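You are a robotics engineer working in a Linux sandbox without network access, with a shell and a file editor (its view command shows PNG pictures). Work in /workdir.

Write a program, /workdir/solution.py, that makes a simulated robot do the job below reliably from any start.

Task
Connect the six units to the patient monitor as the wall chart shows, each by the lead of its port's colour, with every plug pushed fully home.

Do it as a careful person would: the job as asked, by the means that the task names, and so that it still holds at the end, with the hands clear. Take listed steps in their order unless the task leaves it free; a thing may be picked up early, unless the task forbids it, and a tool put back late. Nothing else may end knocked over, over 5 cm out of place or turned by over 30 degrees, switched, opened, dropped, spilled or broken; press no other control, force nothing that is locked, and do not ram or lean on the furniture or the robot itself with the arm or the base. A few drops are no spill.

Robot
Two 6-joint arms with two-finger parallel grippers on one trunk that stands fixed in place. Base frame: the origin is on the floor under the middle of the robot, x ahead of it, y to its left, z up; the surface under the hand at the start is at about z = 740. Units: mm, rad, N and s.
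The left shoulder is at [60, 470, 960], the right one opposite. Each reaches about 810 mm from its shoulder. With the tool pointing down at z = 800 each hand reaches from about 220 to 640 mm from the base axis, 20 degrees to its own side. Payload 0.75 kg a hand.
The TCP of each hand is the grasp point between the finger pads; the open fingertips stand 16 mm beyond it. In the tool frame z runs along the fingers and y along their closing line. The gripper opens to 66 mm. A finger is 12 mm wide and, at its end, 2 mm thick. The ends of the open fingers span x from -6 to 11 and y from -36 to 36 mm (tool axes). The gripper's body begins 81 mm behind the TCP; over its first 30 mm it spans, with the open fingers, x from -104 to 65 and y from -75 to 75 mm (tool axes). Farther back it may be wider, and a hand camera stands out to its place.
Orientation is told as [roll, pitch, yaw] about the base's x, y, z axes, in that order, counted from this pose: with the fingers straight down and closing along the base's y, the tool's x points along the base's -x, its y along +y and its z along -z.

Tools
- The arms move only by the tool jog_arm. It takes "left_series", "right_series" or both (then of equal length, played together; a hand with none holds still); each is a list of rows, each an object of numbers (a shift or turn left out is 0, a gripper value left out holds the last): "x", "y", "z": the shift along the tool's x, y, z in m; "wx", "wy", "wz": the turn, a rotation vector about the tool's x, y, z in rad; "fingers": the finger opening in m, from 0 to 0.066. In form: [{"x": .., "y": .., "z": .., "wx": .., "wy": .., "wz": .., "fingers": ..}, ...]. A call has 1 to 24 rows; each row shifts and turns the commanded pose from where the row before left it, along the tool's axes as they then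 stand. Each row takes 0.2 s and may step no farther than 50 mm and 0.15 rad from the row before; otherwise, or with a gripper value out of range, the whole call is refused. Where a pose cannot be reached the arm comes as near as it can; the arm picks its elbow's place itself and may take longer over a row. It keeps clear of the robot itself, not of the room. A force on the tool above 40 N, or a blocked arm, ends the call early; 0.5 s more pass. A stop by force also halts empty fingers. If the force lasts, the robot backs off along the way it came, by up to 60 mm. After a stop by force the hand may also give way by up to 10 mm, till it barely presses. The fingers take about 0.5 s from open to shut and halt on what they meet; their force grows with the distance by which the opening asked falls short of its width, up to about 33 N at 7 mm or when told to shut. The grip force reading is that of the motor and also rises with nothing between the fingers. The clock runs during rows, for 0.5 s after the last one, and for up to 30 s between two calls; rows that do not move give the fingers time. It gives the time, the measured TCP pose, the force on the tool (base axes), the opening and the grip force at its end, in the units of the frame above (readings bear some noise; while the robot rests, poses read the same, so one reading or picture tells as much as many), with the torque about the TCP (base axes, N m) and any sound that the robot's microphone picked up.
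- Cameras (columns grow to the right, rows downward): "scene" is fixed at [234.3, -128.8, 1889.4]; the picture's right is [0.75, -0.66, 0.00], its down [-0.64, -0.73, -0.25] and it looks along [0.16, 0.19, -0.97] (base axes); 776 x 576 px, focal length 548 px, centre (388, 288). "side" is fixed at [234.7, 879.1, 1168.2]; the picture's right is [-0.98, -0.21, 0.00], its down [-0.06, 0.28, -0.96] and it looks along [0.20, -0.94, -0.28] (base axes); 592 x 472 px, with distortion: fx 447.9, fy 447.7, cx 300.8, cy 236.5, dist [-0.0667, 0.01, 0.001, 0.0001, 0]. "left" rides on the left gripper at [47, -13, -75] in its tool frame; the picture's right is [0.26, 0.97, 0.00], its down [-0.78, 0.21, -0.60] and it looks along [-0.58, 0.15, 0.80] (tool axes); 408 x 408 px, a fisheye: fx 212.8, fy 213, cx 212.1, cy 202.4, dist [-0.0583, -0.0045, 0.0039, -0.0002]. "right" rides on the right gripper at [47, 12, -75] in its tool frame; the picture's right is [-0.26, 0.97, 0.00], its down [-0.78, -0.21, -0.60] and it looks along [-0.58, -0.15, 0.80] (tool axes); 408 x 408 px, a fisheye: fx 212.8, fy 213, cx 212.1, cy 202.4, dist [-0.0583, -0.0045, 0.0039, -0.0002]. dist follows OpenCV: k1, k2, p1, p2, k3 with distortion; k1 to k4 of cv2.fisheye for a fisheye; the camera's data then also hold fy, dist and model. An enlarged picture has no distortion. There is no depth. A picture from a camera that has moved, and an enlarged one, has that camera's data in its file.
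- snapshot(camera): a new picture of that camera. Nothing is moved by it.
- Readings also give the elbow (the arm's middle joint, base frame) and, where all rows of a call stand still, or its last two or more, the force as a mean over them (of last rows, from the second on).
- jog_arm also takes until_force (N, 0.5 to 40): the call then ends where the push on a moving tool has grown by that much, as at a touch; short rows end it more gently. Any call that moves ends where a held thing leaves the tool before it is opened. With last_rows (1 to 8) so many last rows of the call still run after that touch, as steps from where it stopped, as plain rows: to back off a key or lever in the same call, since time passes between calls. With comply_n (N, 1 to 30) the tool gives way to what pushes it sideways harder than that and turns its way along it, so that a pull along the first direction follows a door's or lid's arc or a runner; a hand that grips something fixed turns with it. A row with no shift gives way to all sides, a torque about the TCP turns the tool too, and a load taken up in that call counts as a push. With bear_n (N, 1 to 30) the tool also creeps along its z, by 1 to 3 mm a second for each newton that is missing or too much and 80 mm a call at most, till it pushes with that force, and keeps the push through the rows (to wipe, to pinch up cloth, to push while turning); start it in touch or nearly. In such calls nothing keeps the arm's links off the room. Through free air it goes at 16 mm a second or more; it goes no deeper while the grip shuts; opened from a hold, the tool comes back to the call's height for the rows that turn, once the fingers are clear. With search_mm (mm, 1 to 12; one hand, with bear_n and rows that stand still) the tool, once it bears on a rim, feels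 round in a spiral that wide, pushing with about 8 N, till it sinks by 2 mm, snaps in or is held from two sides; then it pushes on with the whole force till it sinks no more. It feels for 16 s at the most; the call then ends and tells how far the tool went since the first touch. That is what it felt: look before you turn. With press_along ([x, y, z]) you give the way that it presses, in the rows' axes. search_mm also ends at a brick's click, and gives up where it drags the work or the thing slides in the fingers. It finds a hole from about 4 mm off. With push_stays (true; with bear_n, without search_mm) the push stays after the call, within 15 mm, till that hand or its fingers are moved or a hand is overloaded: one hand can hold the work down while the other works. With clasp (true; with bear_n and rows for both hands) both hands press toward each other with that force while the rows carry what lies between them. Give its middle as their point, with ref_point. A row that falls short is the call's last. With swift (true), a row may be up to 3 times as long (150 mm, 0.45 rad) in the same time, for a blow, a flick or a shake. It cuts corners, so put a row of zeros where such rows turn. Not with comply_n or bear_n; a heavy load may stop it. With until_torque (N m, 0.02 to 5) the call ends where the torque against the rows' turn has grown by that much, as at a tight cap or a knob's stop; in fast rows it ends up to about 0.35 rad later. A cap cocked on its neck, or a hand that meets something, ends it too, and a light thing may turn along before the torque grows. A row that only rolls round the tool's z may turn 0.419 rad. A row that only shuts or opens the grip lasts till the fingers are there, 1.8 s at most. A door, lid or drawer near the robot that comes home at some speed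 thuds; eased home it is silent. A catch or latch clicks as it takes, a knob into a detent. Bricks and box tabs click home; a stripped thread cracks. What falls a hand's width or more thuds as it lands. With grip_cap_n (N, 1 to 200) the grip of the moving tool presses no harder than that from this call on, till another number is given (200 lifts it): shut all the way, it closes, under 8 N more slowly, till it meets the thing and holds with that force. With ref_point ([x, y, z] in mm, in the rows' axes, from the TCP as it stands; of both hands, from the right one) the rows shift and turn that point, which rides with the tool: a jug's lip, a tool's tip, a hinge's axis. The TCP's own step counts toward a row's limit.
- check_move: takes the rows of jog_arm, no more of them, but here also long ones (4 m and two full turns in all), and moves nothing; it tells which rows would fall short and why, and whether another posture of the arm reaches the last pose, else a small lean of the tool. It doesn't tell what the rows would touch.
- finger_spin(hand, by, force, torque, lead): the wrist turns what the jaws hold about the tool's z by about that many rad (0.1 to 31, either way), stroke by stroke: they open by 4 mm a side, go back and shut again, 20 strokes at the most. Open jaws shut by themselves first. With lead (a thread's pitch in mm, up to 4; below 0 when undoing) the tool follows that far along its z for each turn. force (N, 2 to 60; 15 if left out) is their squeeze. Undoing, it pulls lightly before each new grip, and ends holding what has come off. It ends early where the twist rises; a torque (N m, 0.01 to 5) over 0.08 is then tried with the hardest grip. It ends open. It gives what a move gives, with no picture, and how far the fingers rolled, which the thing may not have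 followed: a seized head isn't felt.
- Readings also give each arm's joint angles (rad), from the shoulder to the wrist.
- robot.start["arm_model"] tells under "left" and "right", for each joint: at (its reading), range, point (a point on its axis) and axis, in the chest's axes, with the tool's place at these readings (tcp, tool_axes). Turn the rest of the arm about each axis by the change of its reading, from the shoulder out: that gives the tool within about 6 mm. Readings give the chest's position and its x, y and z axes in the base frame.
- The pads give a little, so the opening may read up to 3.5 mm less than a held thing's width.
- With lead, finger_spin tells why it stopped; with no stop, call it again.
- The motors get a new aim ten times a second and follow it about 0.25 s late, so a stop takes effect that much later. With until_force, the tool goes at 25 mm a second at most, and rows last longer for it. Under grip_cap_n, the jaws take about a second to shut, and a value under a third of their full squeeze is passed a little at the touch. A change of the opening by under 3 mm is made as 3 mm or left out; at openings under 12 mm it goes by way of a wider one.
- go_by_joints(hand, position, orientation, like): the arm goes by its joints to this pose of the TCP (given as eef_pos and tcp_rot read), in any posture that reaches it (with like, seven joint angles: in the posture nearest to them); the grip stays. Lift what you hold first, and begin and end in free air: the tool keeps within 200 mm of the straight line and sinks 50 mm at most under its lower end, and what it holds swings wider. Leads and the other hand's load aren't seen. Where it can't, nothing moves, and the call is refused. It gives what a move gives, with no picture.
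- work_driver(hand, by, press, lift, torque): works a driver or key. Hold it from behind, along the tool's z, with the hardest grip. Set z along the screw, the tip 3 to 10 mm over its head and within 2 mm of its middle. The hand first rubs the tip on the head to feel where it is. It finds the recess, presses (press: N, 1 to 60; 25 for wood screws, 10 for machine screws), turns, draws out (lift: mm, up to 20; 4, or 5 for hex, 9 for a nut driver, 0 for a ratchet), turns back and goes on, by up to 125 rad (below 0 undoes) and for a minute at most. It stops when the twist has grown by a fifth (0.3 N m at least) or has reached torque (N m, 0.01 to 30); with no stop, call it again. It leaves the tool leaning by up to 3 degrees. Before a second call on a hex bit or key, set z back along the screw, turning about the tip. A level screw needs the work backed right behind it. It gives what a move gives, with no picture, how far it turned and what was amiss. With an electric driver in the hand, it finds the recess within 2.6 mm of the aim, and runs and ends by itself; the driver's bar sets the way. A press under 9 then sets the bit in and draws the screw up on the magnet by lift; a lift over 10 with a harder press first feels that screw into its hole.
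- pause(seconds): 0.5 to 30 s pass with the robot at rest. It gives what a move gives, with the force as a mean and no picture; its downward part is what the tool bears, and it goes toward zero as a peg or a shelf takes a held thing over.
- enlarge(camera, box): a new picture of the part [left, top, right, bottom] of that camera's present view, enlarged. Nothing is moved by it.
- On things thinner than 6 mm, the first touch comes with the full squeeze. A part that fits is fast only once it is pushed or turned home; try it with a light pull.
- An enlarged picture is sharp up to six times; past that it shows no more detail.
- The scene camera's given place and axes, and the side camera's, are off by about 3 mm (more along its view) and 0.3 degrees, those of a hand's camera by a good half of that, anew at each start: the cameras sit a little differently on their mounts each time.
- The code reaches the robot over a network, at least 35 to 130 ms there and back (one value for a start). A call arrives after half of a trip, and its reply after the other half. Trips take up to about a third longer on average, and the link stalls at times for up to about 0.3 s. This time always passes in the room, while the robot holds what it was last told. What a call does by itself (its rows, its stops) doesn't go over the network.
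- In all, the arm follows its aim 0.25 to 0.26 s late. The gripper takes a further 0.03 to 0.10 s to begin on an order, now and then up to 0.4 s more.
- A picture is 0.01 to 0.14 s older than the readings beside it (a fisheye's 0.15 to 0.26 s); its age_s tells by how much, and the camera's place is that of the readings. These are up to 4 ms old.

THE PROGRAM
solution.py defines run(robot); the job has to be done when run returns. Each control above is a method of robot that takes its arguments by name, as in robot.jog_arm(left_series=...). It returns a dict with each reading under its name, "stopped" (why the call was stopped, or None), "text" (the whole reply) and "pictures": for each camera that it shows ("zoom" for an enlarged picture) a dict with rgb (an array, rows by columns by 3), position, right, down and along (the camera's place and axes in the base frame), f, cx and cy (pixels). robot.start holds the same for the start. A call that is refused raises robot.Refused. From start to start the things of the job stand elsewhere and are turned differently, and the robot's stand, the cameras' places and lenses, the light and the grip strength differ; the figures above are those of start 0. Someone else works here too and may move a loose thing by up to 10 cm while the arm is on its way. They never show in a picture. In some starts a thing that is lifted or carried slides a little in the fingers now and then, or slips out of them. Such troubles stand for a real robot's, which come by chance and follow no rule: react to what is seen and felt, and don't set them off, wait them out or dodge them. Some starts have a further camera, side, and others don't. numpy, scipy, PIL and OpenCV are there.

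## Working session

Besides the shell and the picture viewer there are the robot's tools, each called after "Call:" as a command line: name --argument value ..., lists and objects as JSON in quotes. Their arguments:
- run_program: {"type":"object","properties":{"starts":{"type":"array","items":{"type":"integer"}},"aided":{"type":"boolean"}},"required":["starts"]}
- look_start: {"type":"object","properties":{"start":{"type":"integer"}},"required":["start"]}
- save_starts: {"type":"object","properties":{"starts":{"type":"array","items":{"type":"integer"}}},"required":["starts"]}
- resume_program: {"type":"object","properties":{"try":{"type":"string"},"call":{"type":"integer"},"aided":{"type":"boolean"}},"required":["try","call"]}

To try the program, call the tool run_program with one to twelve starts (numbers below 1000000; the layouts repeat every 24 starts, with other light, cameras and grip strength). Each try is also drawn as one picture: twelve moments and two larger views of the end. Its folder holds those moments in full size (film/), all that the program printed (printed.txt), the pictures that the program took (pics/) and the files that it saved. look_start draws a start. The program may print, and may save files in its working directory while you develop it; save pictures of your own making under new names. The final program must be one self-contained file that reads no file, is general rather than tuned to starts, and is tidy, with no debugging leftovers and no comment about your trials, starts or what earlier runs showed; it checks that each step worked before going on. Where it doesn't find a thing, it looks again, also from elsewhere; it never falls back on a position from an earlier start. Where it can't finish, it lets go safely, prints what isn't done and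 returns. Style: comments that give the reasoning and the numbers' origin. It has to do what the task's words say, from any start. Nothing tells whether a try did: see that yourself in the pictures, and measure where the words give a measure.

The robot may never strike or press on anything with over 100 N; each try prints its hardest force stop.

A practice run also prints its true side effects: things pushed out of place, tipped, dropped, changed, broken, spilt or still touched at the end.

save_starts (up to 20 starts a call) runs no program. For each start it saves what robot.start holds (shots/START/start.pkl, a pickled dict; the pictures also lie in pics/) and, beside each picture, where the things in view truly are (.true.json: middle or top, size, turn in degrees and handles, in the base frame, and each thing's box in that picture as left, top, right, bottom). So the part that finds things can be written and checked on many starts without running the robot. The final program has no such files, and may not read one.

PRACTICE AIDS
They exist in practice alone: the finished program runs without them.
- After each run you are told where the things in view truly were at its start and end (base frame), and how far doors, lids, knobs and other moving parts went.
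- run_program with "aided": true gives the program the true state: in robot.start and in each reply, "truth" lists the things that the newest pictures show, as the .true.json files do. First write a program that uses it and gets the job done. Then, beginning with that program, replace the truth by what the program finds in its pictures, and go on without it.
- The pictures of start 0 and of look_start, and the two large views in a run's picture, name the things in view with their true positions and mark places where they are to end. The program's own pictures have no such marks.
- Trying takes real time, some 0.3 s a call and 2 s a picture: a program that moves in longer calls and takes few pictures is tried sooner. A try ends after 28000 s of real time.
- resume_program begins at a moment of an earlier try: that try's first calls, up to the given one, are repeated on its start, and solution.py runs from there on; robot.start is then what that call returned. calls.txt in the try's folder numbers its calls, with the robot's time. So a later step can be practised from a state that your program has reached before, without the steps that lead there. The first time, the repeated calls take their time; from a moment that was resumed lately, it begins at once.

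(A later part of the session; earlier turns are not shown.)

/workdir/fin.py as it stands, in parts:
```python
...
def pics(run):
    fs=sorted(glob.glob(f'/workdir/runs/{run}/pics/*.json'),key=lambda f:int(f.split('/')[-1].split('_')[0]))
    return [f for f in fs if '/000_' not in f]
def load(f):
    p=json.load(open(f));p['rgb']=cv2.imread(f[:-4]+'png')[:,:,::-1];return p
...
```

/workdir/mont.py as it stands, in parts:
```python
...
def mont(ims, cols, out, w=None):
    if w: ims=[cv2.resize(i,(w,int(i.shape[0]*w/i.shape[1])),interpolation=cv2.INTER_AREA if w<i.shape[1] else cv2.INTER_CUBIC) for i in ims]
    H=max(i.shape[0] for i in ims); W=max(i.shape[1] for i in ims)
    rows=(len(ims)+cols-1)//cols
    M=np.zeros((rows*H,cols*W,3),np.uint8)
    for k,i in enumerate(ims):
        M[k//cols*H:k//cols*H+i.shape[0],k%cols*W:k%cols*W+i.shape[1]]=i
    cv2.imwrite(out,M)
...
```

Call:
run_program --starts '[347,348,349,350,351,352,353,354,355,356,357,358]'

```text
start 347: the program ran to its end; ended at 1263 s after 822 calls; force stops 3, the hardest at 49 N; side effects: none; picture: runs/060_start347/film.png
truly, at the start (base frame, mm): red lead middle [216.0, 163.0, 743.0]; red plug middle [211.0, 305.0, 747.0], turned -7.0 degrees; red plug middle [256.0, 299.0, 747.0], turned -7.0 degrees; blue lead middle [337.0, 207.0, 743.0]; blue plug middle [339.0, 334.0, 747.0], turned -11.0 degrees; blue plug middle [384.0, 325.0, 747.0], turned -11.0 degrees; yellow lead middle [282.0, -100.0, 743.0]; yellow plug middle [280.0, 3.0, 747.0], turned -11.0 degrees; yellow plug middle [325.0, -6.0, 747.0], turned -11.0 degrees; orange lead middle [345.0, -43.0, 743.0]; orange plug middle [381.0, -140.0, 747.0], turned -146.0 degrees; orange plug middle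 [419.0, -114.0, 747.0], turned -146.0 degrees; green lead middle [413.0, -431.0, 743.0]; green plug middle [453.0, -536.0, 747.0], turned -173.0 degrees; green plug middle [499.0, -531.0, 747.0], turned -173.0 degrees; black lead middle [430.0, -269.0, 743.0]
truly, at the end (base frame, mm): red lead middle [366.0, 159.0, 760.0]; red plug middle [449.0, 339.0, 780.0], turned -84.0 degrees; red plug middle [497.0, 9.0, 780.0], turned -83.0 degrees; blue lead middle [380.0, 91.0, 760.0]; blue plug middle [464.0, 237.0, 780.0], turned -81.0 degrees; blue plug middle [502.0, -26.0, 780.0], turned -84.0 degrees; yellow lead middle [400.0, 82.0, 763.0]; yellow plug middle [487.0, 148.0, 780.0], turned -81.0 degrees; yellow plug middle [502.0, 46.0, 780.0], turned -82.0 degrees; orange lead middle [436.0, -184.0, 761.0]; orange plug middle [537.0, -226.0, 780.0], turned -95.0 degrees; orange plug middle [528.0, -132.0, 780.0], turned -82.0 degrees; green lead middle [431.0, -221.0, 764.0]; green plug middle [549.0, -335.0, 781.0], turned -82.0 degrees; green plug middle [509.0, -62.0, 780.0], turned -81.0 degrees; black lead middle [430.0, -278.0, 758.0]
Trouble: the right arm was stopped: out of reach
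Trouble: the left arm was stopped: stopped (left hand): the force on the tool passed its limit at 40 N (the readings are from after the stop); the commanded pose is now the measured one
Trouble: the left arm was stopped: stopped (left hand): the force on the tool passed its limit at 43 N (the readings are from after the stop); the commanded pose is now the measured one

start 348: the program ran to its end; ended at 1264 s after 828 calls; force stops 0; side effects: none; picture: runs/060_start348/film.png
truly, at the start (base frame, mm): red lead middle [301.0, 169.0, 744.0]; red plug middle [221.0, 284.0, 747.0], turned 23.0 degrees; red plug middle [262.0, 308.0, 747.0], turned 20.0 degrees; blue lead middle [299.0, 164.0, 745.0]; blue plug middle [322.0, 291.0, 747.0], turned -26.0 degrees; blue plug middle [368.0, 272.0, 747.0], turned -19.0 degrees; yellow lead middle [300.0, -73.0, 743.0]; yellow plug middle [254.0, 19.0, 747.0], turned 14.0 degrees; yellow plug middle [299.0, 30.0, 747.0], turned 14.0 degrees; orange lead middle [396.0, 113.0, 743.0]; orange plug middle [399.0, 9.0, 747.0], turned -166.0 degrees; orange plug middle [443.0, 21.0, 747.0], turned -166.0 degrees; green lead middle [366.0, -235.0, 743.0]; green plug middle [342.0, -363.0, 747.0], turned 180.0 degrees; green plug middle [388.0, -363.0, 747.0], turned 180.0 degrees; black lead middle [465.0, -164.0, 743.0]
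truly, at the end (base frame, mm): red lead middle [386.0, 214.0, 766.0]; red plug middle [443.0, 402.0, 780.0], turned -79.0 degrees; red plug middle [496.0, 67.0, 780.0], turned -82.0 degrees; blue lead middle [401.0, 143.0, 761.0]; blue plug middle [460.0, 292.0, 780.0], turned -81.0 degrees; blue plug middle [501.0, 31.0, 780.0], turned -82.0 degrees; yellow lead middle [414.0, 124.0, 762.0]; yellow plug middle [482.0, 191.0, 780.0], turned -70.0 degrees; yellow plug middle [501.0, 104.0, 780.0], turned -81.0 degrees; orange lead middle [439.0, -130.0, 761.0]; orange plug middle [541.0, -158.0, 780.0], turned -81.0 degrees; orange plug middle [528.0, -74.0, 780.0], turned -81.0 degrees; green lead middle [425.0, -154.0, 762.0]; green plug middle [550.0, -268.0, 781.0], turned -79.0 degrees; green plug middle [509.0, -5.0, 780.0], turned -81.0 degrees; black lead middle [431.0, -219.0, 759.0]
Trouble: the fingers shut on 21 mm, not on the orange plug alone
Trouble: the yellow plug lies out of reach
Trouble: no loose yellow plug was found

start 349: the program ran to its end; ended at 1620 s after 1056 calls; force stops 1, the hardest at 64 N; side effects: none; picture: runs/060_start349/film.png
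truly, at the start (base frame, mm): red lead middle [262.0, 114.0, 743.0]; red plug middle [263.0, 257.0, 747.0], turned -10.0 degrees; red plug middle [308.0, 249.0, 747.0], turned -10.0 degrees; blue lead middle [333.0, 199.0, 743.0]; blue plug middle [344.0, 330.0, 747.0], turned -25.0 degrees; blue plug middle [385.0, 311.0, 747.0], turned -25.0 degrees; yellow lead middle [298.0, -143.0, 743.0]; yellow plug middle [288.0, -40.0, 747.0], turned -7.0 degrees; yellow plug middle [334.0, -45.0, 747.0], turned -7.0 degrees; orange lead middle [454.0, 38.0, 743.0]; orange plug middle [420.0, -60.0, 747.0], turned 174.0 degrees; orange plug middle [466.0, -64.0, 747.0], turned 174.0 degrees; green lead middle [555.0, -368.0, 795.0]; green plug middle [484.0, -443.0, 747.0], turned 154.0 degrees; green plug middle [526.0, -464.0, 747.0], turned 154.0 degrees; black lead middle [412.0, -230.0, 743.0]
truly, at the end (base frame, mm): red lead middle [369.0, 227.0, 760.0]; red plug middle [447.0, 416.0, 780.0], turned -77.0 degrees; red plug middle [500.0, 76.0, 780.0], turned -82.0 degrees; blue lead middle [387.0, 159.0, 759.0]; blue plug middle [464.0, 316.0, 780.0], turned -81.0 degrees; blue plug middle [506.0, 40.0, 780.0], turned -82.0 degrees; yellow lead middle [402.0, 154.0, 763.0]; yellow plug middle [487.0, 225.0, 780.0], turned -80.0 degrees; yellow plug middle [505.0, 113.0, 780.0], turned -82.0 degrees; orange lead middle [441.0, -122.0, 763.0]; orange plug middle [542.0, -153.0, 780.0], turned -82.0 degrees; orange plug middle [532.0, -65.0, 780.0], turned -81.0 degrees; green lead middle [422.0, -128.0, 764.0]; green plug middle [550.0, -240.0, 780.0], turned -83.0 degrees; green plug middle [513.0, 4.0, 780.0], turned -81.0 degrees; black lead middle [431.0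, -209.0, 759.0]
Trouble: the yellow plug sits askew in the fingers
Trouble: something lies under the fingers
Trouble: something lies under the fingers

start 350: the program ran to its end; ended at 1345 s after 863 calls; force stops 2, the hardest at 43 N; side effects: none; picture: runs/060_start350/film.png
truly, at the start (base frame, mm): red lead middle [248.0, 255.0, 743.0]; red plug middle [248.0, 398.0, 747.0], turned -9.0 degrees; red plug middle [294.0, 390.0, 747.0], turned -9.0 degrees; blue lead middle [449.0, 233.0, 743.0]; blue plug middle [384.0, 343.0, 747.0], turned 20.0 degrees; blue plug middle [427.0, 359.0, 747.0], turned 20.0 degrees; yellow lead middle [333.0, -136.0, 744.0]; yellow plug middle [318.0, -28.0, 747.0], turned -5.0 degrees; yellow plug middle [384.0, -47.0, 747.0], turned -12.0 degrees; orange lead middle [430.0, -3.0, 743.0]; orange plug middle [438.0, -106.0, 747.0], turned -162.0 degrees; orange plug middle [482.0, -92.0, 747.0], turned -162.0 degrees; green lead middle [351.0, -186.0, 745.0]; green plug middle [362.0, -308.0, 747.0], turned -153.0 degrees; green plug middle [403.0, -310.0, 747.0], turned -171.0 degrees; black lead middle [444.0, -237.0, 745.0]
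truly, at the end (base frame, mm): red lead middle [385.0, 203.0, 760.0]; red plug middle [459.0, 388.0, 780.0], turned -68.0 degrees; red plug middle [528.0, 74.0, 780.0], turned -79.0 degrees; blue lead middle [403.0, 135.0, 760.0]; blue plug middle [482.0, 282.0, 780.0], turned -70.0 degrees; blue plug middle [535.0, 39.0, 780.0], turned -80.0 degrees; yellow lead middle [488.0, 175.0, 802.0]; yellow plug middle [512.0, 201.0, 780.0], turned -80.0 degrees; yellow plug middle [530.0, 111.0, 780.0], turned -79.0 degrees; orange lead middle [481.0, -138.0, 785.0]; orange plug middle [583.0, -147.0, 780.0], turned -79.0 degrees; orange plug middle [566.0, -65.0, 780.0], turned -78.0 degrees; green lead middle [485.0, -137.0, 786.0]; green plug middle [589.0, -250.0, 780.0], turned -91.0 degrees; green plug middle [544.0, 3.0, 780.0], turned -76.0 degrees; black lead middle [512.0, -184.0, 768.0]

start 351: the program ran to its end; ended at 1668 s after 982 calls; force stops 1, the hardest at 40 N; side effects: none; picture: runs/060_start351/film.png
truly, at the start (base frame, mm): red lead middle [574.0, 432.0, 799.0]; red plug middle [519.0, 521.0, 747.0], turned 25.0 degrees; red plug middle [561.0, 540.0, 747.0], turned 25.0 degrees; blue lead middle [414.0, 326.0, 743.0]; blue plug middle [472.0, 440.0, 747.0], turned -37.0 degrees; blue plug middle [509.0, 412.0, 747.0], turned -37.0 degrees; yellow lead middle [345.0, 39.0, 743.0]; yellow plug middle [347.0, 142.0, 747.0], turned -14.0 degrees; yellow plug middle [392.0, 131.0, 747.0], turned -14.0 degrees; orange lead middle [424.0, 61.0, 743.0]; orange plug middle [389.0, -36.0, 747.0], turned 173.0 degrees; orange plug middle [435.0, -42.0, 747.0], turned 173.0 degrees; green lead middle [329.0, -103.0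, 743.0]; green plug middle [297.0, -215.0, 747.0], turned 163.0 degrees; green plug middle [341.0, -229.0, 747.0], turned 163.0 degrees; black lead middle [398.0, -203.0, 743.0]
truly, at the end (base frame, mm): red lead middle [495.0, 287.0, 783.0]; red plug middle [595.0, 438.0, 780.0], turned -99.0 degrees; red plug middle [543.0, 102.0, 780.0], turned 81.0 degrees; blue lead middle [453.0, 210.0, 760.0]; blue plug middle [577.0, 324.0, 780.0], turned -97.0 degrees; blue plug middle [538.0, 67.0, 780.0], turned -99.0 degrees; yellow lead middle [468.0, 191.0, 762.0]; yellow plug middle [570.0, 215.0, 780.0], turned -99.0 degrees; yellow plug middle [559.0, 136.0, 780.0], turned -99.0 degrees; orange lead middle [426.0, -70.0, 765.0]; orange plug middle [513.0, -135.0, 780.0], turned -107.0 degrees; orange plug middle [530.0, -42.0, 780.0], turned -99.0 degrees; green lead middle [410.0, -91.0, 757.0]; green plug middle [492.0, -242.0, 780.0], turned -100.0 degrees; green plug middle [534.0, 31.0, 780.0], turned -98.0 degrees; black lead middle [394.0, -130.0, 757.0]
Trouble: the fingers shut on 5 mm, not on the orange plug alone
Trouble: the red plug is not seen in the fingers

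start 352: the program ran to its end; ended at 1201 s after 832 calls; force stops 0; side effects: none; picture: runs/060_start352/film.png
truly, at the start (base frame, mm): red lead middle [261.0, 370.0, 743.0]; red plug middle [286.0, 511.0, 747.0], turned -19.0 degrees; red plug middle [329.0, 496.0, 747.0], turned -19.0 degrees; blue lead middle [351.0, 234.0, 743.0]; blue plug middle [312.0, 331.0, 747.0], turned 39.0 degrees; blue plug middle [348.0, 360.0, 747.0], turned 39.0 degrees; yellow lead middle [320.0, -68.0, 743.0]; yellow plug middle [266.0, 20.0, 747.0], turned 19.0 degrees; yellow plug middle [309.0, 35.0, 747.0], turned 20.0 degrees; orange lead middle [402.0, 103.0, 743.0]; orange plug middle [396.0, 0.0, 747.0], turned -170.0 degrees; orange plug middle [442.0, 8.0, 747.0], turned -170.0 degrees; green lead middle [245.0, -114.0, 743.0]; green plug middle [275.0, -241.0, 747.0], turned -156.0 degrees; green plug middle [317.0, -222.0, 747.0], turned -156.0 degrees; black lead middle [386.0, -231.0, 743.0]
truly, at the end (base frame, mm): red lead middle [342.0, 251.0, 761.0]; red plug middle [426.0, 433.0, 781.0], turned -82.0 degrees; red plug middle [471.0, 99.0, 780.0], turned -83.0 degrees; blue lead middle [364.0, 194.0, 762.0]; blue plug middle [440.0, 329.0, 781.0], turned -81.0 degrees; blue plug middle [476.0, 63.0, 780.0], turned -83.0 degrees; yellow lead middle [373.0, 168.0, 762.0]; yellow plug middle [460.0, 231.0, 780.0], turned -78.0 degrees; yellow plug middle [476.0, 136.0, 780.0], turned -82.0 degrees; orange lead middle [425.0, -105.0, 760.0]; orange plug middle [511.0, -123.0, 780.0], turned -82.0 degrees; orange plug middle [500.0, -42.0, 780.0], turned -82.0 degrees; green lead middle [393.0, -116.0, 762.0]; green plug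 middle [517.0, -231.0, 780.0], turned -82.0 degrees; green plug middle [482.0, 27.0, 780.0], turned -81.0 degrees; black lead middle [393.0, -172.0, 757.0]
Trouble: the fingers shut on 0 mm, not on the orange plug alone
Trouble: the fingers shut on 0 mm, not on the orange plug alone

start 353: the program ran to its end; ended at 1344 s after 853 calls; force stops 0; side effects: none; picture: runs/060_start353/film.png
truly, at the start (base frame, mm): red lead middle [413.0, 241.0, 743.0]; red plug middle [456.0, 377.0, 747.0], turned -27.0 degrees; red plug middle [497.0, 356.0, 747.0], turned -27.0 degrees; blue lead middle [465.0, 26.0, 746.0]; blue plug middle [473.0, 149.0, 747.0], turned -10.0 degrees; blue plug middle [519.0, 142.0, 747.0], turned -10.0 degrees; yellow lead middle [328.0, -243.0, 743.0]; yellow plug middle [274.0, -155.0, 747.0], turned 19.0 degrees; yellow plug middle [318.0, -140.0, 747.0], turned 19.0 degrees; orange lead middle [460.0, 19.0, 743.0]; orange plug middle [413.0, -73.0, 747.0], turned 166.0 degrees; orange plug middle [457.0, -84.0, 747.0], turned 166.0 degrees; green lead middle [438.0, -519.0, 790.0]; green plug middle [352.0, -582.0, 747.0], turned 144.0 degrees; green plug middle [390.0, -609.0, 747.0], turned 144.0 degrees; black lead middle [392.0, -303.0, 743.0]
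truly, at the end (base frame, mm): red lead middle [428.0, 110.0, 761.0]; red plug middle [554.0, 267.0, 781.0], turned -95.0 degrees; red plug middle [517.0, -66.0, 780.0], turned -97.0 degrees; blue lead middle [423.0, 44.0, 759.0]; blue plug middle [542.0, 162.0, 781.0], turned -96.0 degrees; blue plug middle [513.0, -102.0, 780.0], turned -99.0 degrees; yellow lead middle [438.0, 25.0, 762.0]; yellow plug middle [538.0, 65.0, 780.0], turned -92.0 degrees; yellow plug middle [531.0, -32.0, 780.0], turned -96.0 degrees; orange lead middle [411.0, -251.0, 762.0]; orange plug middle [501.0, -313.0, 780.0], turned -97.0 degrees; orange plug middle [512.0, -211.0, 780.0], turned -96.0 degrees; green lead middle [392.0, -253.0, 760.0]; green plug middle [482.0, -402.0, 780.0], turned -98.0 degrees; green plug middle [511.0, -139.0, 780.0], turned -95.0 degrees; black lead middle [379.0, -325.0, 760.0]

start 354: the program ran to its end; ended at 1225 s after 824 calls; force stops 2, the hardest at 51 N; side effects: none; picture: runs/060_start354/film.png
truly, at the start (base frame, mm): red lead middle [330.0, 374.0, 743.0]; red plug middle [329.0, 516.0, 747.0], turned -9.0 degrees; red plug middle [375.0, 509.0, 747.0], turned -9.0 degrees; blue lead middle [417.0, 267.0, 743.0]; blue plug middle [388.0, 386.0, 747.0], turned 13.0 degrees; blue plug middle [432.0, 397.0, 747.0], turned 13.0 degrees; yellow lead middle [352.0, -27.0, 743.0]; yellow plug middle [298.0, 61.0, 747.0], turned 19.0 degrees; yellow plug middle [342.0, 76.0, 747.0], turned 19.0 degrees; orange lead middle [453.0, 201.0, 777.0]; orange plug middle [403.0, 143.0, 747.0], turned 155.0 degrees; orange plug middle [445.0, 123.0, 747.0], turned 155.0 degrees; green lead middle [391.0, -121.0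, 743.0]; green plug middle [308.0, -222.0, 747.0], turned 151.0 degrees; green plug middle [348.0, -244.0, 747.0], turned 151.0 degrees; black lead middle [488.0, -207.0, 743.0]
truly, at the end (base frame, mm): red lead middle [392.0, 282.0, 760.0]; red plug middle [488.0, 466.0, 780.0], turned -78.0 degrees; red plug middle [506.0, 119.0, 780.0], turned -88.0 degrees; blue lead middle [401.0, 218.0, 760.0]; blue plug middle [497.0, 355.0, 780.0], turned -87.0 degrees; blue plug middle [508.0, 83.0, 780.0], turned -88.0 degrees; yellow lead middle [413.0, 193.0, 767.0]; yellow plug middle [507.0, 255.0, 780.0], turned -76.0 degrees; yellow plug middle [514.0, 155.0, 780.0], turned -88.0 degrees; orange lead middle [436.0, -76.0, 788.0]; orange plug middle [526.0, -120.0, 780.0], turned -88.0 degrees; orange plug middle [522.0, -25.0, 780.0], turned -88.0 degrees; green lead middle [410.0, -88.0, 760.0]; green plug middle [522.0, -214.0, 780.0], turned -88.0 degrees; green plug middle [511.0, 47.0, 780.0], turned -87.0 degrees; black lead middle [428.0, -153.0, 766.0]

start 355: the program ran to its end; ended at 1319 s after 830 calls; force stops 2, the hardest at 53 N; side effects: none; picture: runs/060_start355/film.png
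truly, at the start (base frame, mm): red lead middle [396.0, 439.0, 743.0]; red plug middle [367.0, 579.0, 747.0], turned 2.0 degrees; red plug middle [413.0, 581.0, 747.0], turned 2.0 degrees; blue lead middle [409.0, 279.0, 744.0]; blue plug middle [391.0, 405.0, 747.0], turned -2.0 degrees; blue plug middle [437.0, 404.0, 747.0], turned -2.0 degrees; yellow lead middle [330.0, 43.0, 743.0]; yellow plug middle [304.0, 143.0, 747.0], turned 2.0 degrees; yellow plug middle [350.0, 144.0, 747.0], turned 2.0 degrees; orange lead middle [468.0, 239.0, 743.0]; orange plug middle [427.0, 144.0, 747.0], turned 170.0 degrees; orange plug middle [473.0, 136.0, 747.0], turned 170.0 degrees; green lead middle [294.0, -182.0, 743.0]; green plug middle [313.0, -311.0, 747.0], turned -161.0 degrees; green plug middle [357.0, -296.0, 747.0], turned -161.0 degrees; black lead middle [414.0, -52.0, 743.0]
truly, at the end (base frame, mm): red lead middle [398.0, 335.0, 760.0]; red plug middle [503.0, 499.0, 780.0], turned -87.0 degrees; red plug middle [518.0, 183.0, 780.0], turned -87.0 degrees; blue lead middle [410.0, 276.0, 759.0]; blue plug middle [508.0, 413.0, 780.0], turned -87.0 degrees; blue plug middle [519.0, 148.0, 780.0], turned -89.0 degrees; yellow lead middle [426.0, 262.0, 764.0]; yellow plug middle [519.0, 317.0, 780.0], turned -80.0 degrees; yellow plug middle [527.0, 220.0, 780.0], turned -87.0 degrees; orange lead middle [439.0, -12.0, 765.0]; orange plug middle [538.0, -53.0, 780.0], turned -90.0 degrees; orange plug middle [535.0, 40.0, 780.0], turned -87.0 degrees; green lead middle [423.0, -25.0, 762.0]; green plug middle [536.0, -152.0, 780.0], turned -87.0 degrees; green plug middle [523.0, 111.0, 780.0], turned -87.0 degrees; black lead middle [420.0, -87.0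, 758.0]
Trouble: the left arm was stopped: stopped in row 5 (left hand): the held thing left the tool; the commanded pose is now the measured one

start 356: the program ran to its end; ended at 1186 s after 737 calls; force stops 2, the hardest at 44 N; side effects: none; picture: runs/060_start356/film.png
truly, at the start (base frame, mm): red lead middle [437.0, 263.0, 743.0]; red plug middle [485.0, 394.0, 747.0], turned -22.0 degrees; red plug middle [527.0, 376.0, 747.0], turned -22.0 degrees; blue lead middle [443.0, 147.0, 743.0]; blue plug middle [485.0, 267.0, 747.0], turned -30.0 degrees; blue plug middle [525.0, 245.0, 747.0], turned -30.0 degrees; yellow lead middle [293.0, -103.0, 743.0]; yellow plug middle [284.0, 0.0, 747.0], turned -8.0 degrees; yellow plug middle [330.0, -6.0, 747.0], turned -8.0 degrees; orange lead middle [450.0, -27.0, 743.0]; orange plug middle [370.0, -93.0, 747.0], turned 143.0 degrees; orange plug middle [407.0, -121.0, 747.0], turned 143.0 degrees; green lead middle [285.0, -420.0, 743.0]; green plug middle [293.0, -535.0, 747.0], turned 172.0 degrees; green plug middle [338.0, -541.0, 747.0], turned 172.0 degrees; black lead middle [391.0, -277.0, 743.0]
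truly, at the end (base frame, mm): red lead middle [451.0, 162.0, 760.0]; red plug middle [596.0, 288.0, 780.0], turned -103.0 degrees; red plug middle [524.0, -20.0, 780.0], turned -104.0 degrees; blue lead middle [442.0, 93.0, 759.0]; blue plug middle [573.0, 191.0, 781.0], turned -102.0 degrees; blue plug middle [516.0, -55.0, 780.0], turned -104.0 degrees; yellow lead middle [458.0, 82.0, 776.0]; yellow plug middle [562.0, 96.0, 780.0], turned -103.0 degrees; yellow plug middle [542.0, 13.0, 780.0], turned -103.0 degrees; orange lead middle [396.0, -185.0, 761.0]; orange plug middle [473.0, -267.0, 780.0], turned -109.0 degrees; orange plug middle [501.0, -162.0, 780.0], turned -104.0 degrees; green lead middle [378.0, -211.0, 762.0]; green plug middle [445.0, -365.0, 780.0], turned -105.0 degrees; green plug middle [509.0, -91.0, 780.0], turned -103.0 degrees; black lead middle [354.0, -264.0, 758.0]

start 357: the program ran to its end; ended at 1216 s after 801 calls; force stops 0; side effects: none; picture: runs/060_start357/film.png
truly, at the start (base frame, mm): red lead middle [315.0, 138.0, 743.0]; red plug middle [247.0, 263.0, 747.0], turned 5.0 degrees; red plug middle [292.0, 267.0, 747.0], turned 5.0 degrees; blue lead middle [398.0, 162.0, 743.0]; blue plug middle [374.0, 288.0, 747.0], turned 1.0 degrees; blue plug middle [420.0, 289.0, 747.0], turned 1.0 degrees; yellow lead middle [319.0, -65.0, 743.0]; yellow plug middle [302.0, 37.0, 747.0], turned -3.0 degrees; yellow plug middle [348.0, 34.0, 747.0], turned -3.0 degrees; orange lead middle [412.0, 33.0, 745.0]; orange plug middle [416.0, -70.0, 747.0], turned -165.0 degrees; orange plug middle [460.0, -58.0, 747.0], turned -165.0 degrees; green lead middle [327.0, -304.0, 743.0]; green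 plug middle [361.0, -429.0, 747.0], turned -154.0 degrees; green plug middle [403.0, -409.0, 747.0], turned -154.0 degrees; black lead middle [464.0, -167.0, 743.0]
truly, at the end (base frame, mm): red lead middle [392.0, 186.0, 760.0]; red plug middle [467.0, 382.0, 780.0], turned -71.0 degrees; red plug middle [524.0, 56.0, 780.0], turned -81.0 degrees; blue lead middle [407.0, 136.0, 759.0]; blue plug middle [486.0, 286.0, 780.0], turned -80.0 degrees; blue plug middle [529.0, 21.0, 780.0], turned -81.0 degrees; yellow lead middle [428.0, 106.0, 762.0]; yellow plug middle [510.0, 177.0, 780.0], turned -71.0 degrees; yellow plug middle [528.0, 94.0, 780.0], turned -81.0 degrees; orange lead middle [467.0, -130.0, 759.0]; orange plug middle [569.0, -158.0, 780.0], turned -81.0 degrees; orange plug middle [557.0, -84.0, 780.0], turned -81.0 degrees; green lead middle [452.0, -160.0, 763.0]; green plug middle [579.0, -270.0, 781.0], turned -81.0 degrees; green plug middle [537.0, -15.0, 780.0], turned -80.0 degrees; black lead middle [456.0, -228.0, 757.0]
Trouble: the fingers shut on 2 mm, not on the orange plug alone
Trouble: the yellow plug is no longer where it was
Trouble: the yellow plug is no longer where it was

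start 358: the program ran to its end; ended at 1694 s after 1018 calls; force stops 2, the hardest at 40 N; side effects: none; picture: runs/060_start358/film.png
truly, at the start (base frame, mm): red lead middle [357.0, 277.0, 744.0]; red plug middle [253.0, 376.0, 747.0], turned 37.0 degrees; red plug middle [290.0, 401.0, 747.0], turned 33.0 degrees; blue lead middle [368.0, 415.0, 743.0]; blue plug middle [319.0, 533.0, 747.0], turned 12.0 degrees; blue plug middle [364.0, 543.0, 747.0], turned 12.0 degrees; yellow lead middle [326.0, 105.0, 743.0]; yellow plug middle [317.0, 208.0, 747.0], turned -8.0 degrees; yellow plug middle [363.0, 201.0, 747.0], turned -8.0 degrees; orange lead middle [399.0, 263.0, 743.0]; orange plug middle [430.0, 166.0, 747.0], turned -149.0 degrees; orange plug middle [471.0, 188.0, 747.0], turned -148.0 degrees; green lead middle [375.0, -13.0, 743.0]; green plug middle [357.0, -142.0, 747.0], turned -178.0 degrees; green plug middle [403.0, -140.0, 747.0], turned -178.0 degrees; black lead middle [437.0, -123.0, 743.0]
truly, at the end (base frame, mm): red lead middle [366.0, 375.0, 761.0]; red plug middle [437.0, 561.0, 780.0], turned -75.0 degrees; red plug middle [511.0, 243.0, 780.0], turned -77.0 degrees; blue lead middle [395.0, 310.0, 757.0]; blue plug middle [460.0, 460.0, 780.0], turned -76.0 degrees; blue plug middle [519.0, 209.0, 780.0], turned -77.0 degrees; yellow lead middle [408.0, 301.0, 764.0]; yellow plug middle [493.0, 366.0, 780.0], turned -77.0 degrees; yellow plug middle [513.0, 281.0, 780.0], turned -77.0 degrees; orange lead middle [473.0, 29.0, 763.0]; orange plug middle [577.0, -1.0, 780.0], turned -78.0 degrees; orange plug middle [553.0, 105.0, 780.0], turned 104.0 degrees; green lead middle [461.0,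 22.0, 759.0]; green plug middle [589.0, -98.0, 780.0], turned -84.0 degrees; green plug middle [528.0, 173.0, 780.0], turned -76.0 degrees; black lead middle [467.0, -43.0, 762.0]
Trouble: the left arm was stopped: stopped in row 10 (left hand): the arm was blocked; the commanded pose is now the measured one
```

```bash
cd /workdir && export OMP_NUM_THREADS=1 && cmp solution.py solution_060_final.py && cmp solution.py runs/060_start347/solution.py && echo same && cat endv.py && ls runs/060_start351/pics | wc -l && grep -l -i "not done" runs/060_start*/printed.txt; python3 endv.py 060 "[347,348,349,350,351,352]" && cp v/a.png v/e1.png && python3 endv.py 060 "[353,354,355,356,357,358]" && cp v/a.png v/e2.png
```

```text
same
"""endv.py BATCH first last: the last looks at the black unit and at the monitor's row"""
from fin import *
ims=[]
for s in eval(sys.argv[2]):
    run=f'{sys.argv[1]}_start{s}';ps=[]
    for f in [f for f in pics(run) if "zoom" in f][-17:]:
        p=load(f);T=camera_pose(p);d=T[:3,:3]@[(204-p['cx'])/p['f'],(204-p['cy'])/p['f'],1]
        ps.append(((T[:3,3]+d*(780-T[2,3])/d[2])[1],f[-13:-10],p))
    ps.sort(key=lambda t:t[0]);mid=np.median([t[0] for t in ps])
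    for y,n,p in (ps[0],min(ps,key=lambda t:abs(t[0]-mid+60))):
        im=(255*(p['rgb'][::-1,::-1,::-1]/255.)**.7).astype(np.uint8).copy();im=cv2.resize(im[54:354,54:354],(330,330),interpolation=cv2.INTER_CUBIC)
        cv2.putText(im,f'{s} #{n}',(4,16),0,.55,(0,0,0),3);cv2.putText(im,f'{s} #{n}',(4,16),0,.55,(0,255,255),1);ims.append(im)
mont(ims,6,'v/a.png')
516
```

View /workdir/v/e1.png

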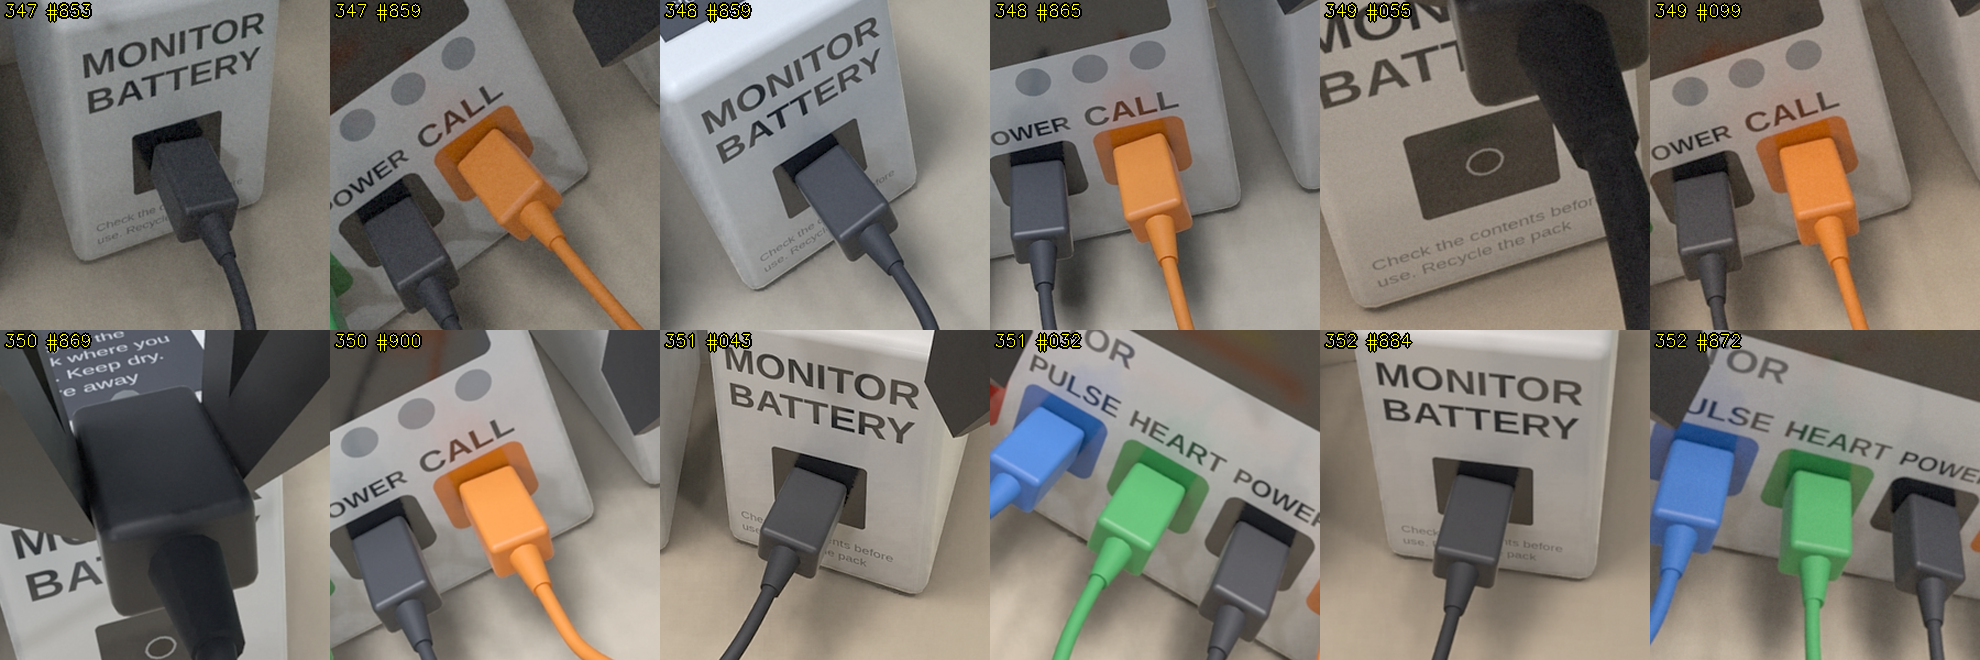

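View /workdir/v/e2.png

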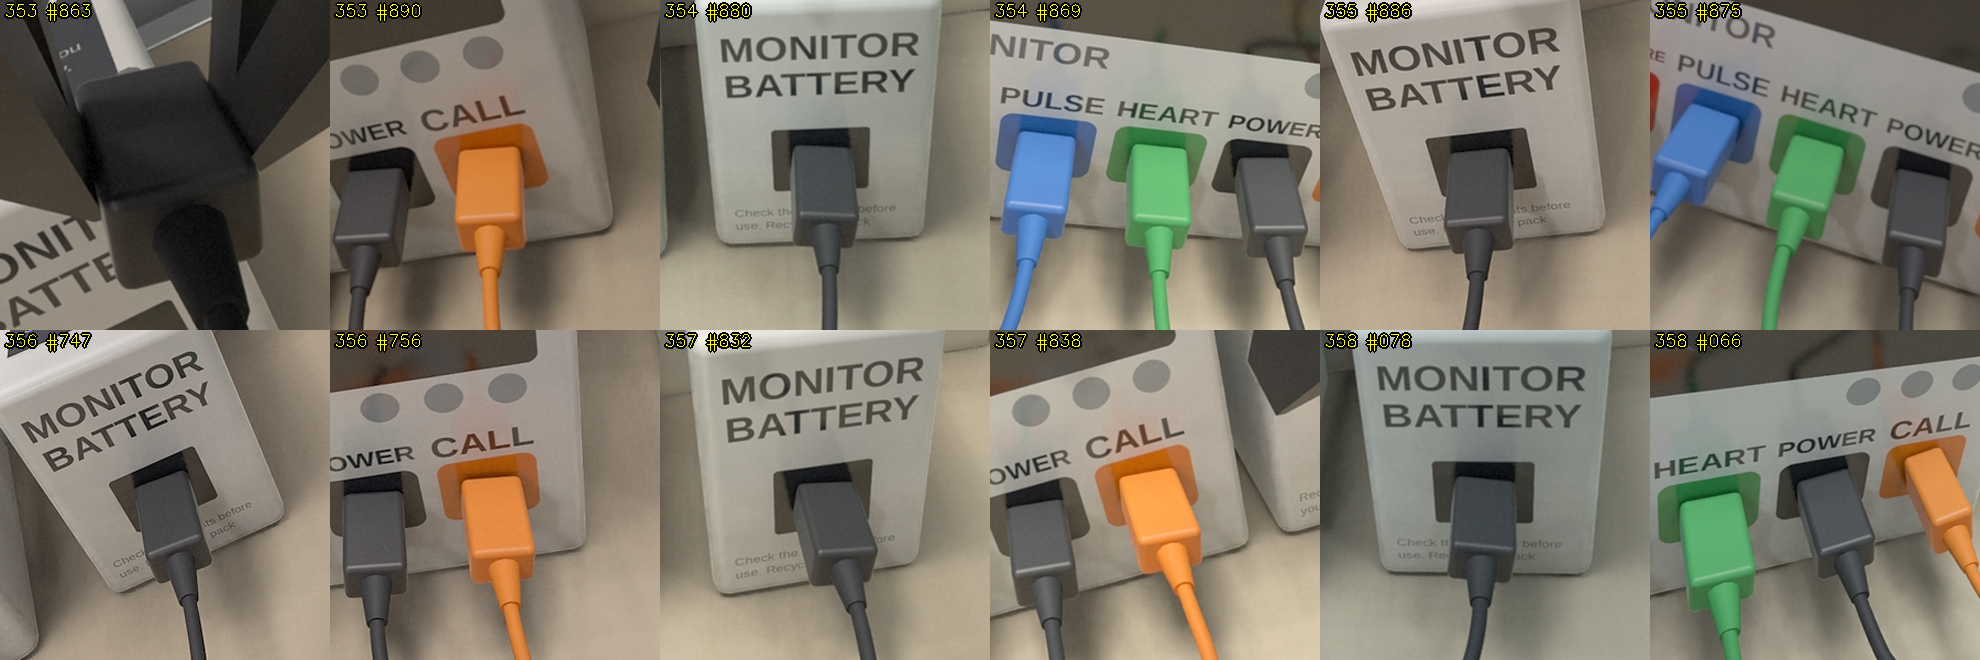

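View /workdir/runs/060_start351/film.png

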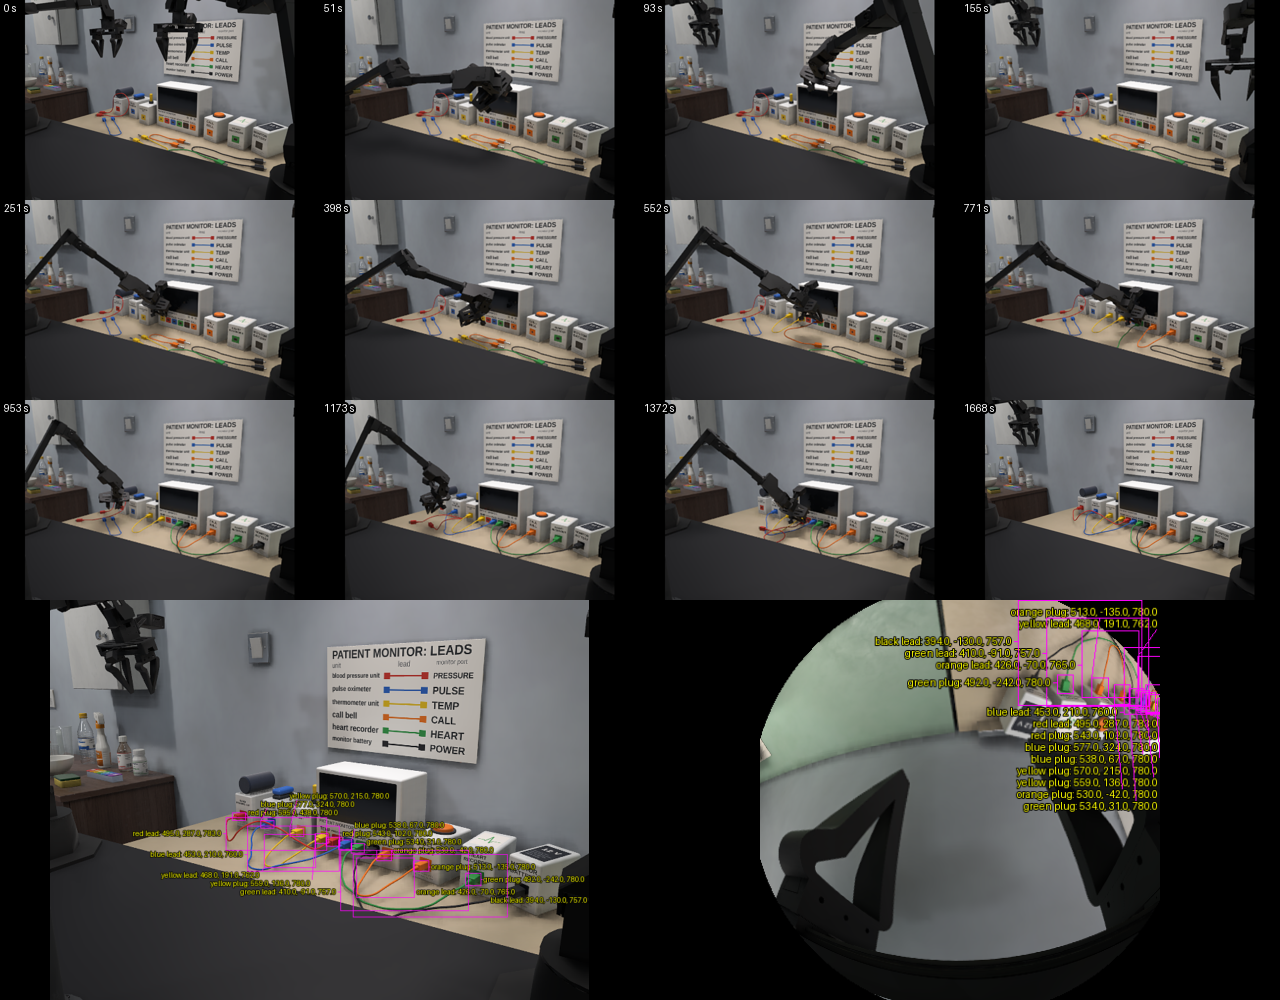

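```bash
cd /workdir && export OMP_NUM_THREADS=1 && cat > last.py <<'EOF'
"""last.py BATCH [starts]: the last 12 looks of each run"""
from fin import *
ims=[];w=160
for s in eval(sys.argv[2]):
    for f in [f for f in pics(f'{sys.argv[1]}_start{s}') if 'zoom' in f][-12:]:
        p=load(f);im=(255*(p['rgb'][::-1,::-1,::-1]/255.)**.7).astype(np.uint8).copy();im=cv2.resize(im[124:304,114:294],(w,w),interpolation=cv2.INTER_AREA)
        cv2.putText(im,f'{s}',(3,13),0,.45,(0,0,0),3);cv2.putText(im,f'{s}',(3,13),0,.45,(0,255,255),1);ims.append(im)
mont(ims,12,sys.argv[3])
EOF
python3 last.py 060 "[347,348,349,350,351,352]" v/l1.png; python3 last.py 060 "[353,354,355,356,357,358]" v/l2.png
python3 - <<'EOF'
import numpy as np
# depth of each monitor plug's true middle along the monitor's axis, relative to the blue one
E={347:dict(r=(497,9),b=(502,-26),y=(502,46),o=(528,-132),g=(509,-62)),348:dict(r=(496,67),b=(501,31),y=(501,104),o=(528,-74),g=(509,-5)),
349:dict(r=(500,76),b=(506,40),y=(505,113),o=(532,-65),g=(513,4)),350:dict(r=(528,74),b=(535,39),y=(530,111),o=(566,-65),g=(544,3)),
351:dict(r=(543,102),b=(538,67),y=(559,136),o=(530,-42),g=(534,31)),352:dict(r=(471,99),b=(476,63),y=(476,136),o=(500,-42),g=(482,27)),
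353:dict(r=(517,-66),b=(513,-102),y=(531,-32),o=(512,-211),g=(511,-139)),354:dict(r=(506,119),b=(508,83),y=(514,155),o=(522,-25),g=(511,47)),
355:dict(r=(518,183),b=(519,148),y=(527,220),o=(535,40),g=(523,111)),356:dict(r=(524,-20),b=(516,-55),y=(542,13),o=(501,-162),g=(509,-91)),
357:dict(r=(524,56),b=(529,21),y=(528,94),o=(557,-84),g=(537,-15)),358:dict(r=(511,243),b=(519,209),y=(513,281),o=(553,105),g=(528,173))}
for s,e in E.items():
    d=np.subtract(e['y'],e['o'])*1.;d/=np.hypot(*d);n=np.array([d[1],-d[0]])
    print(s,{k:round(float(np.subtract(v,e['y'])@n),1) for k,v in e.items() if k in 'rbg'})
EOF
```

```text
347 {'r': -10.3, 'b': -10.4, 'g': -8.7}
348 {'r': -10.5, 'b': -10.9, 'g': -8.4}
349 {'r': -10.5, 'b': -10.0, 'g': -8.4}
350 {'r': -9.4, 'b': -9.5, 'g': -7.9}
351 {'r': -10.3, 'b': -9.6, 'g': -7.8}
352 {'r': -9.9, 'b': -9.8, 'g': -8.6}
353 {'r': -10.3, 'b': -10.5, 'g': -8.6}
354 {'r': -9.6, 'b': -9.2, 'g': -7.8}
355 {'r': -10.6, 'b': -11.2, 'g': -8.8}
356 {'r': -10.0, 'b': -9.8, 'g': -8.4}
357 {'r': -10.1, 'b': -10.8, 'g': -8.6}
358 {'r': -10.4, 'b': -10.1, 'g': -9.3}
```

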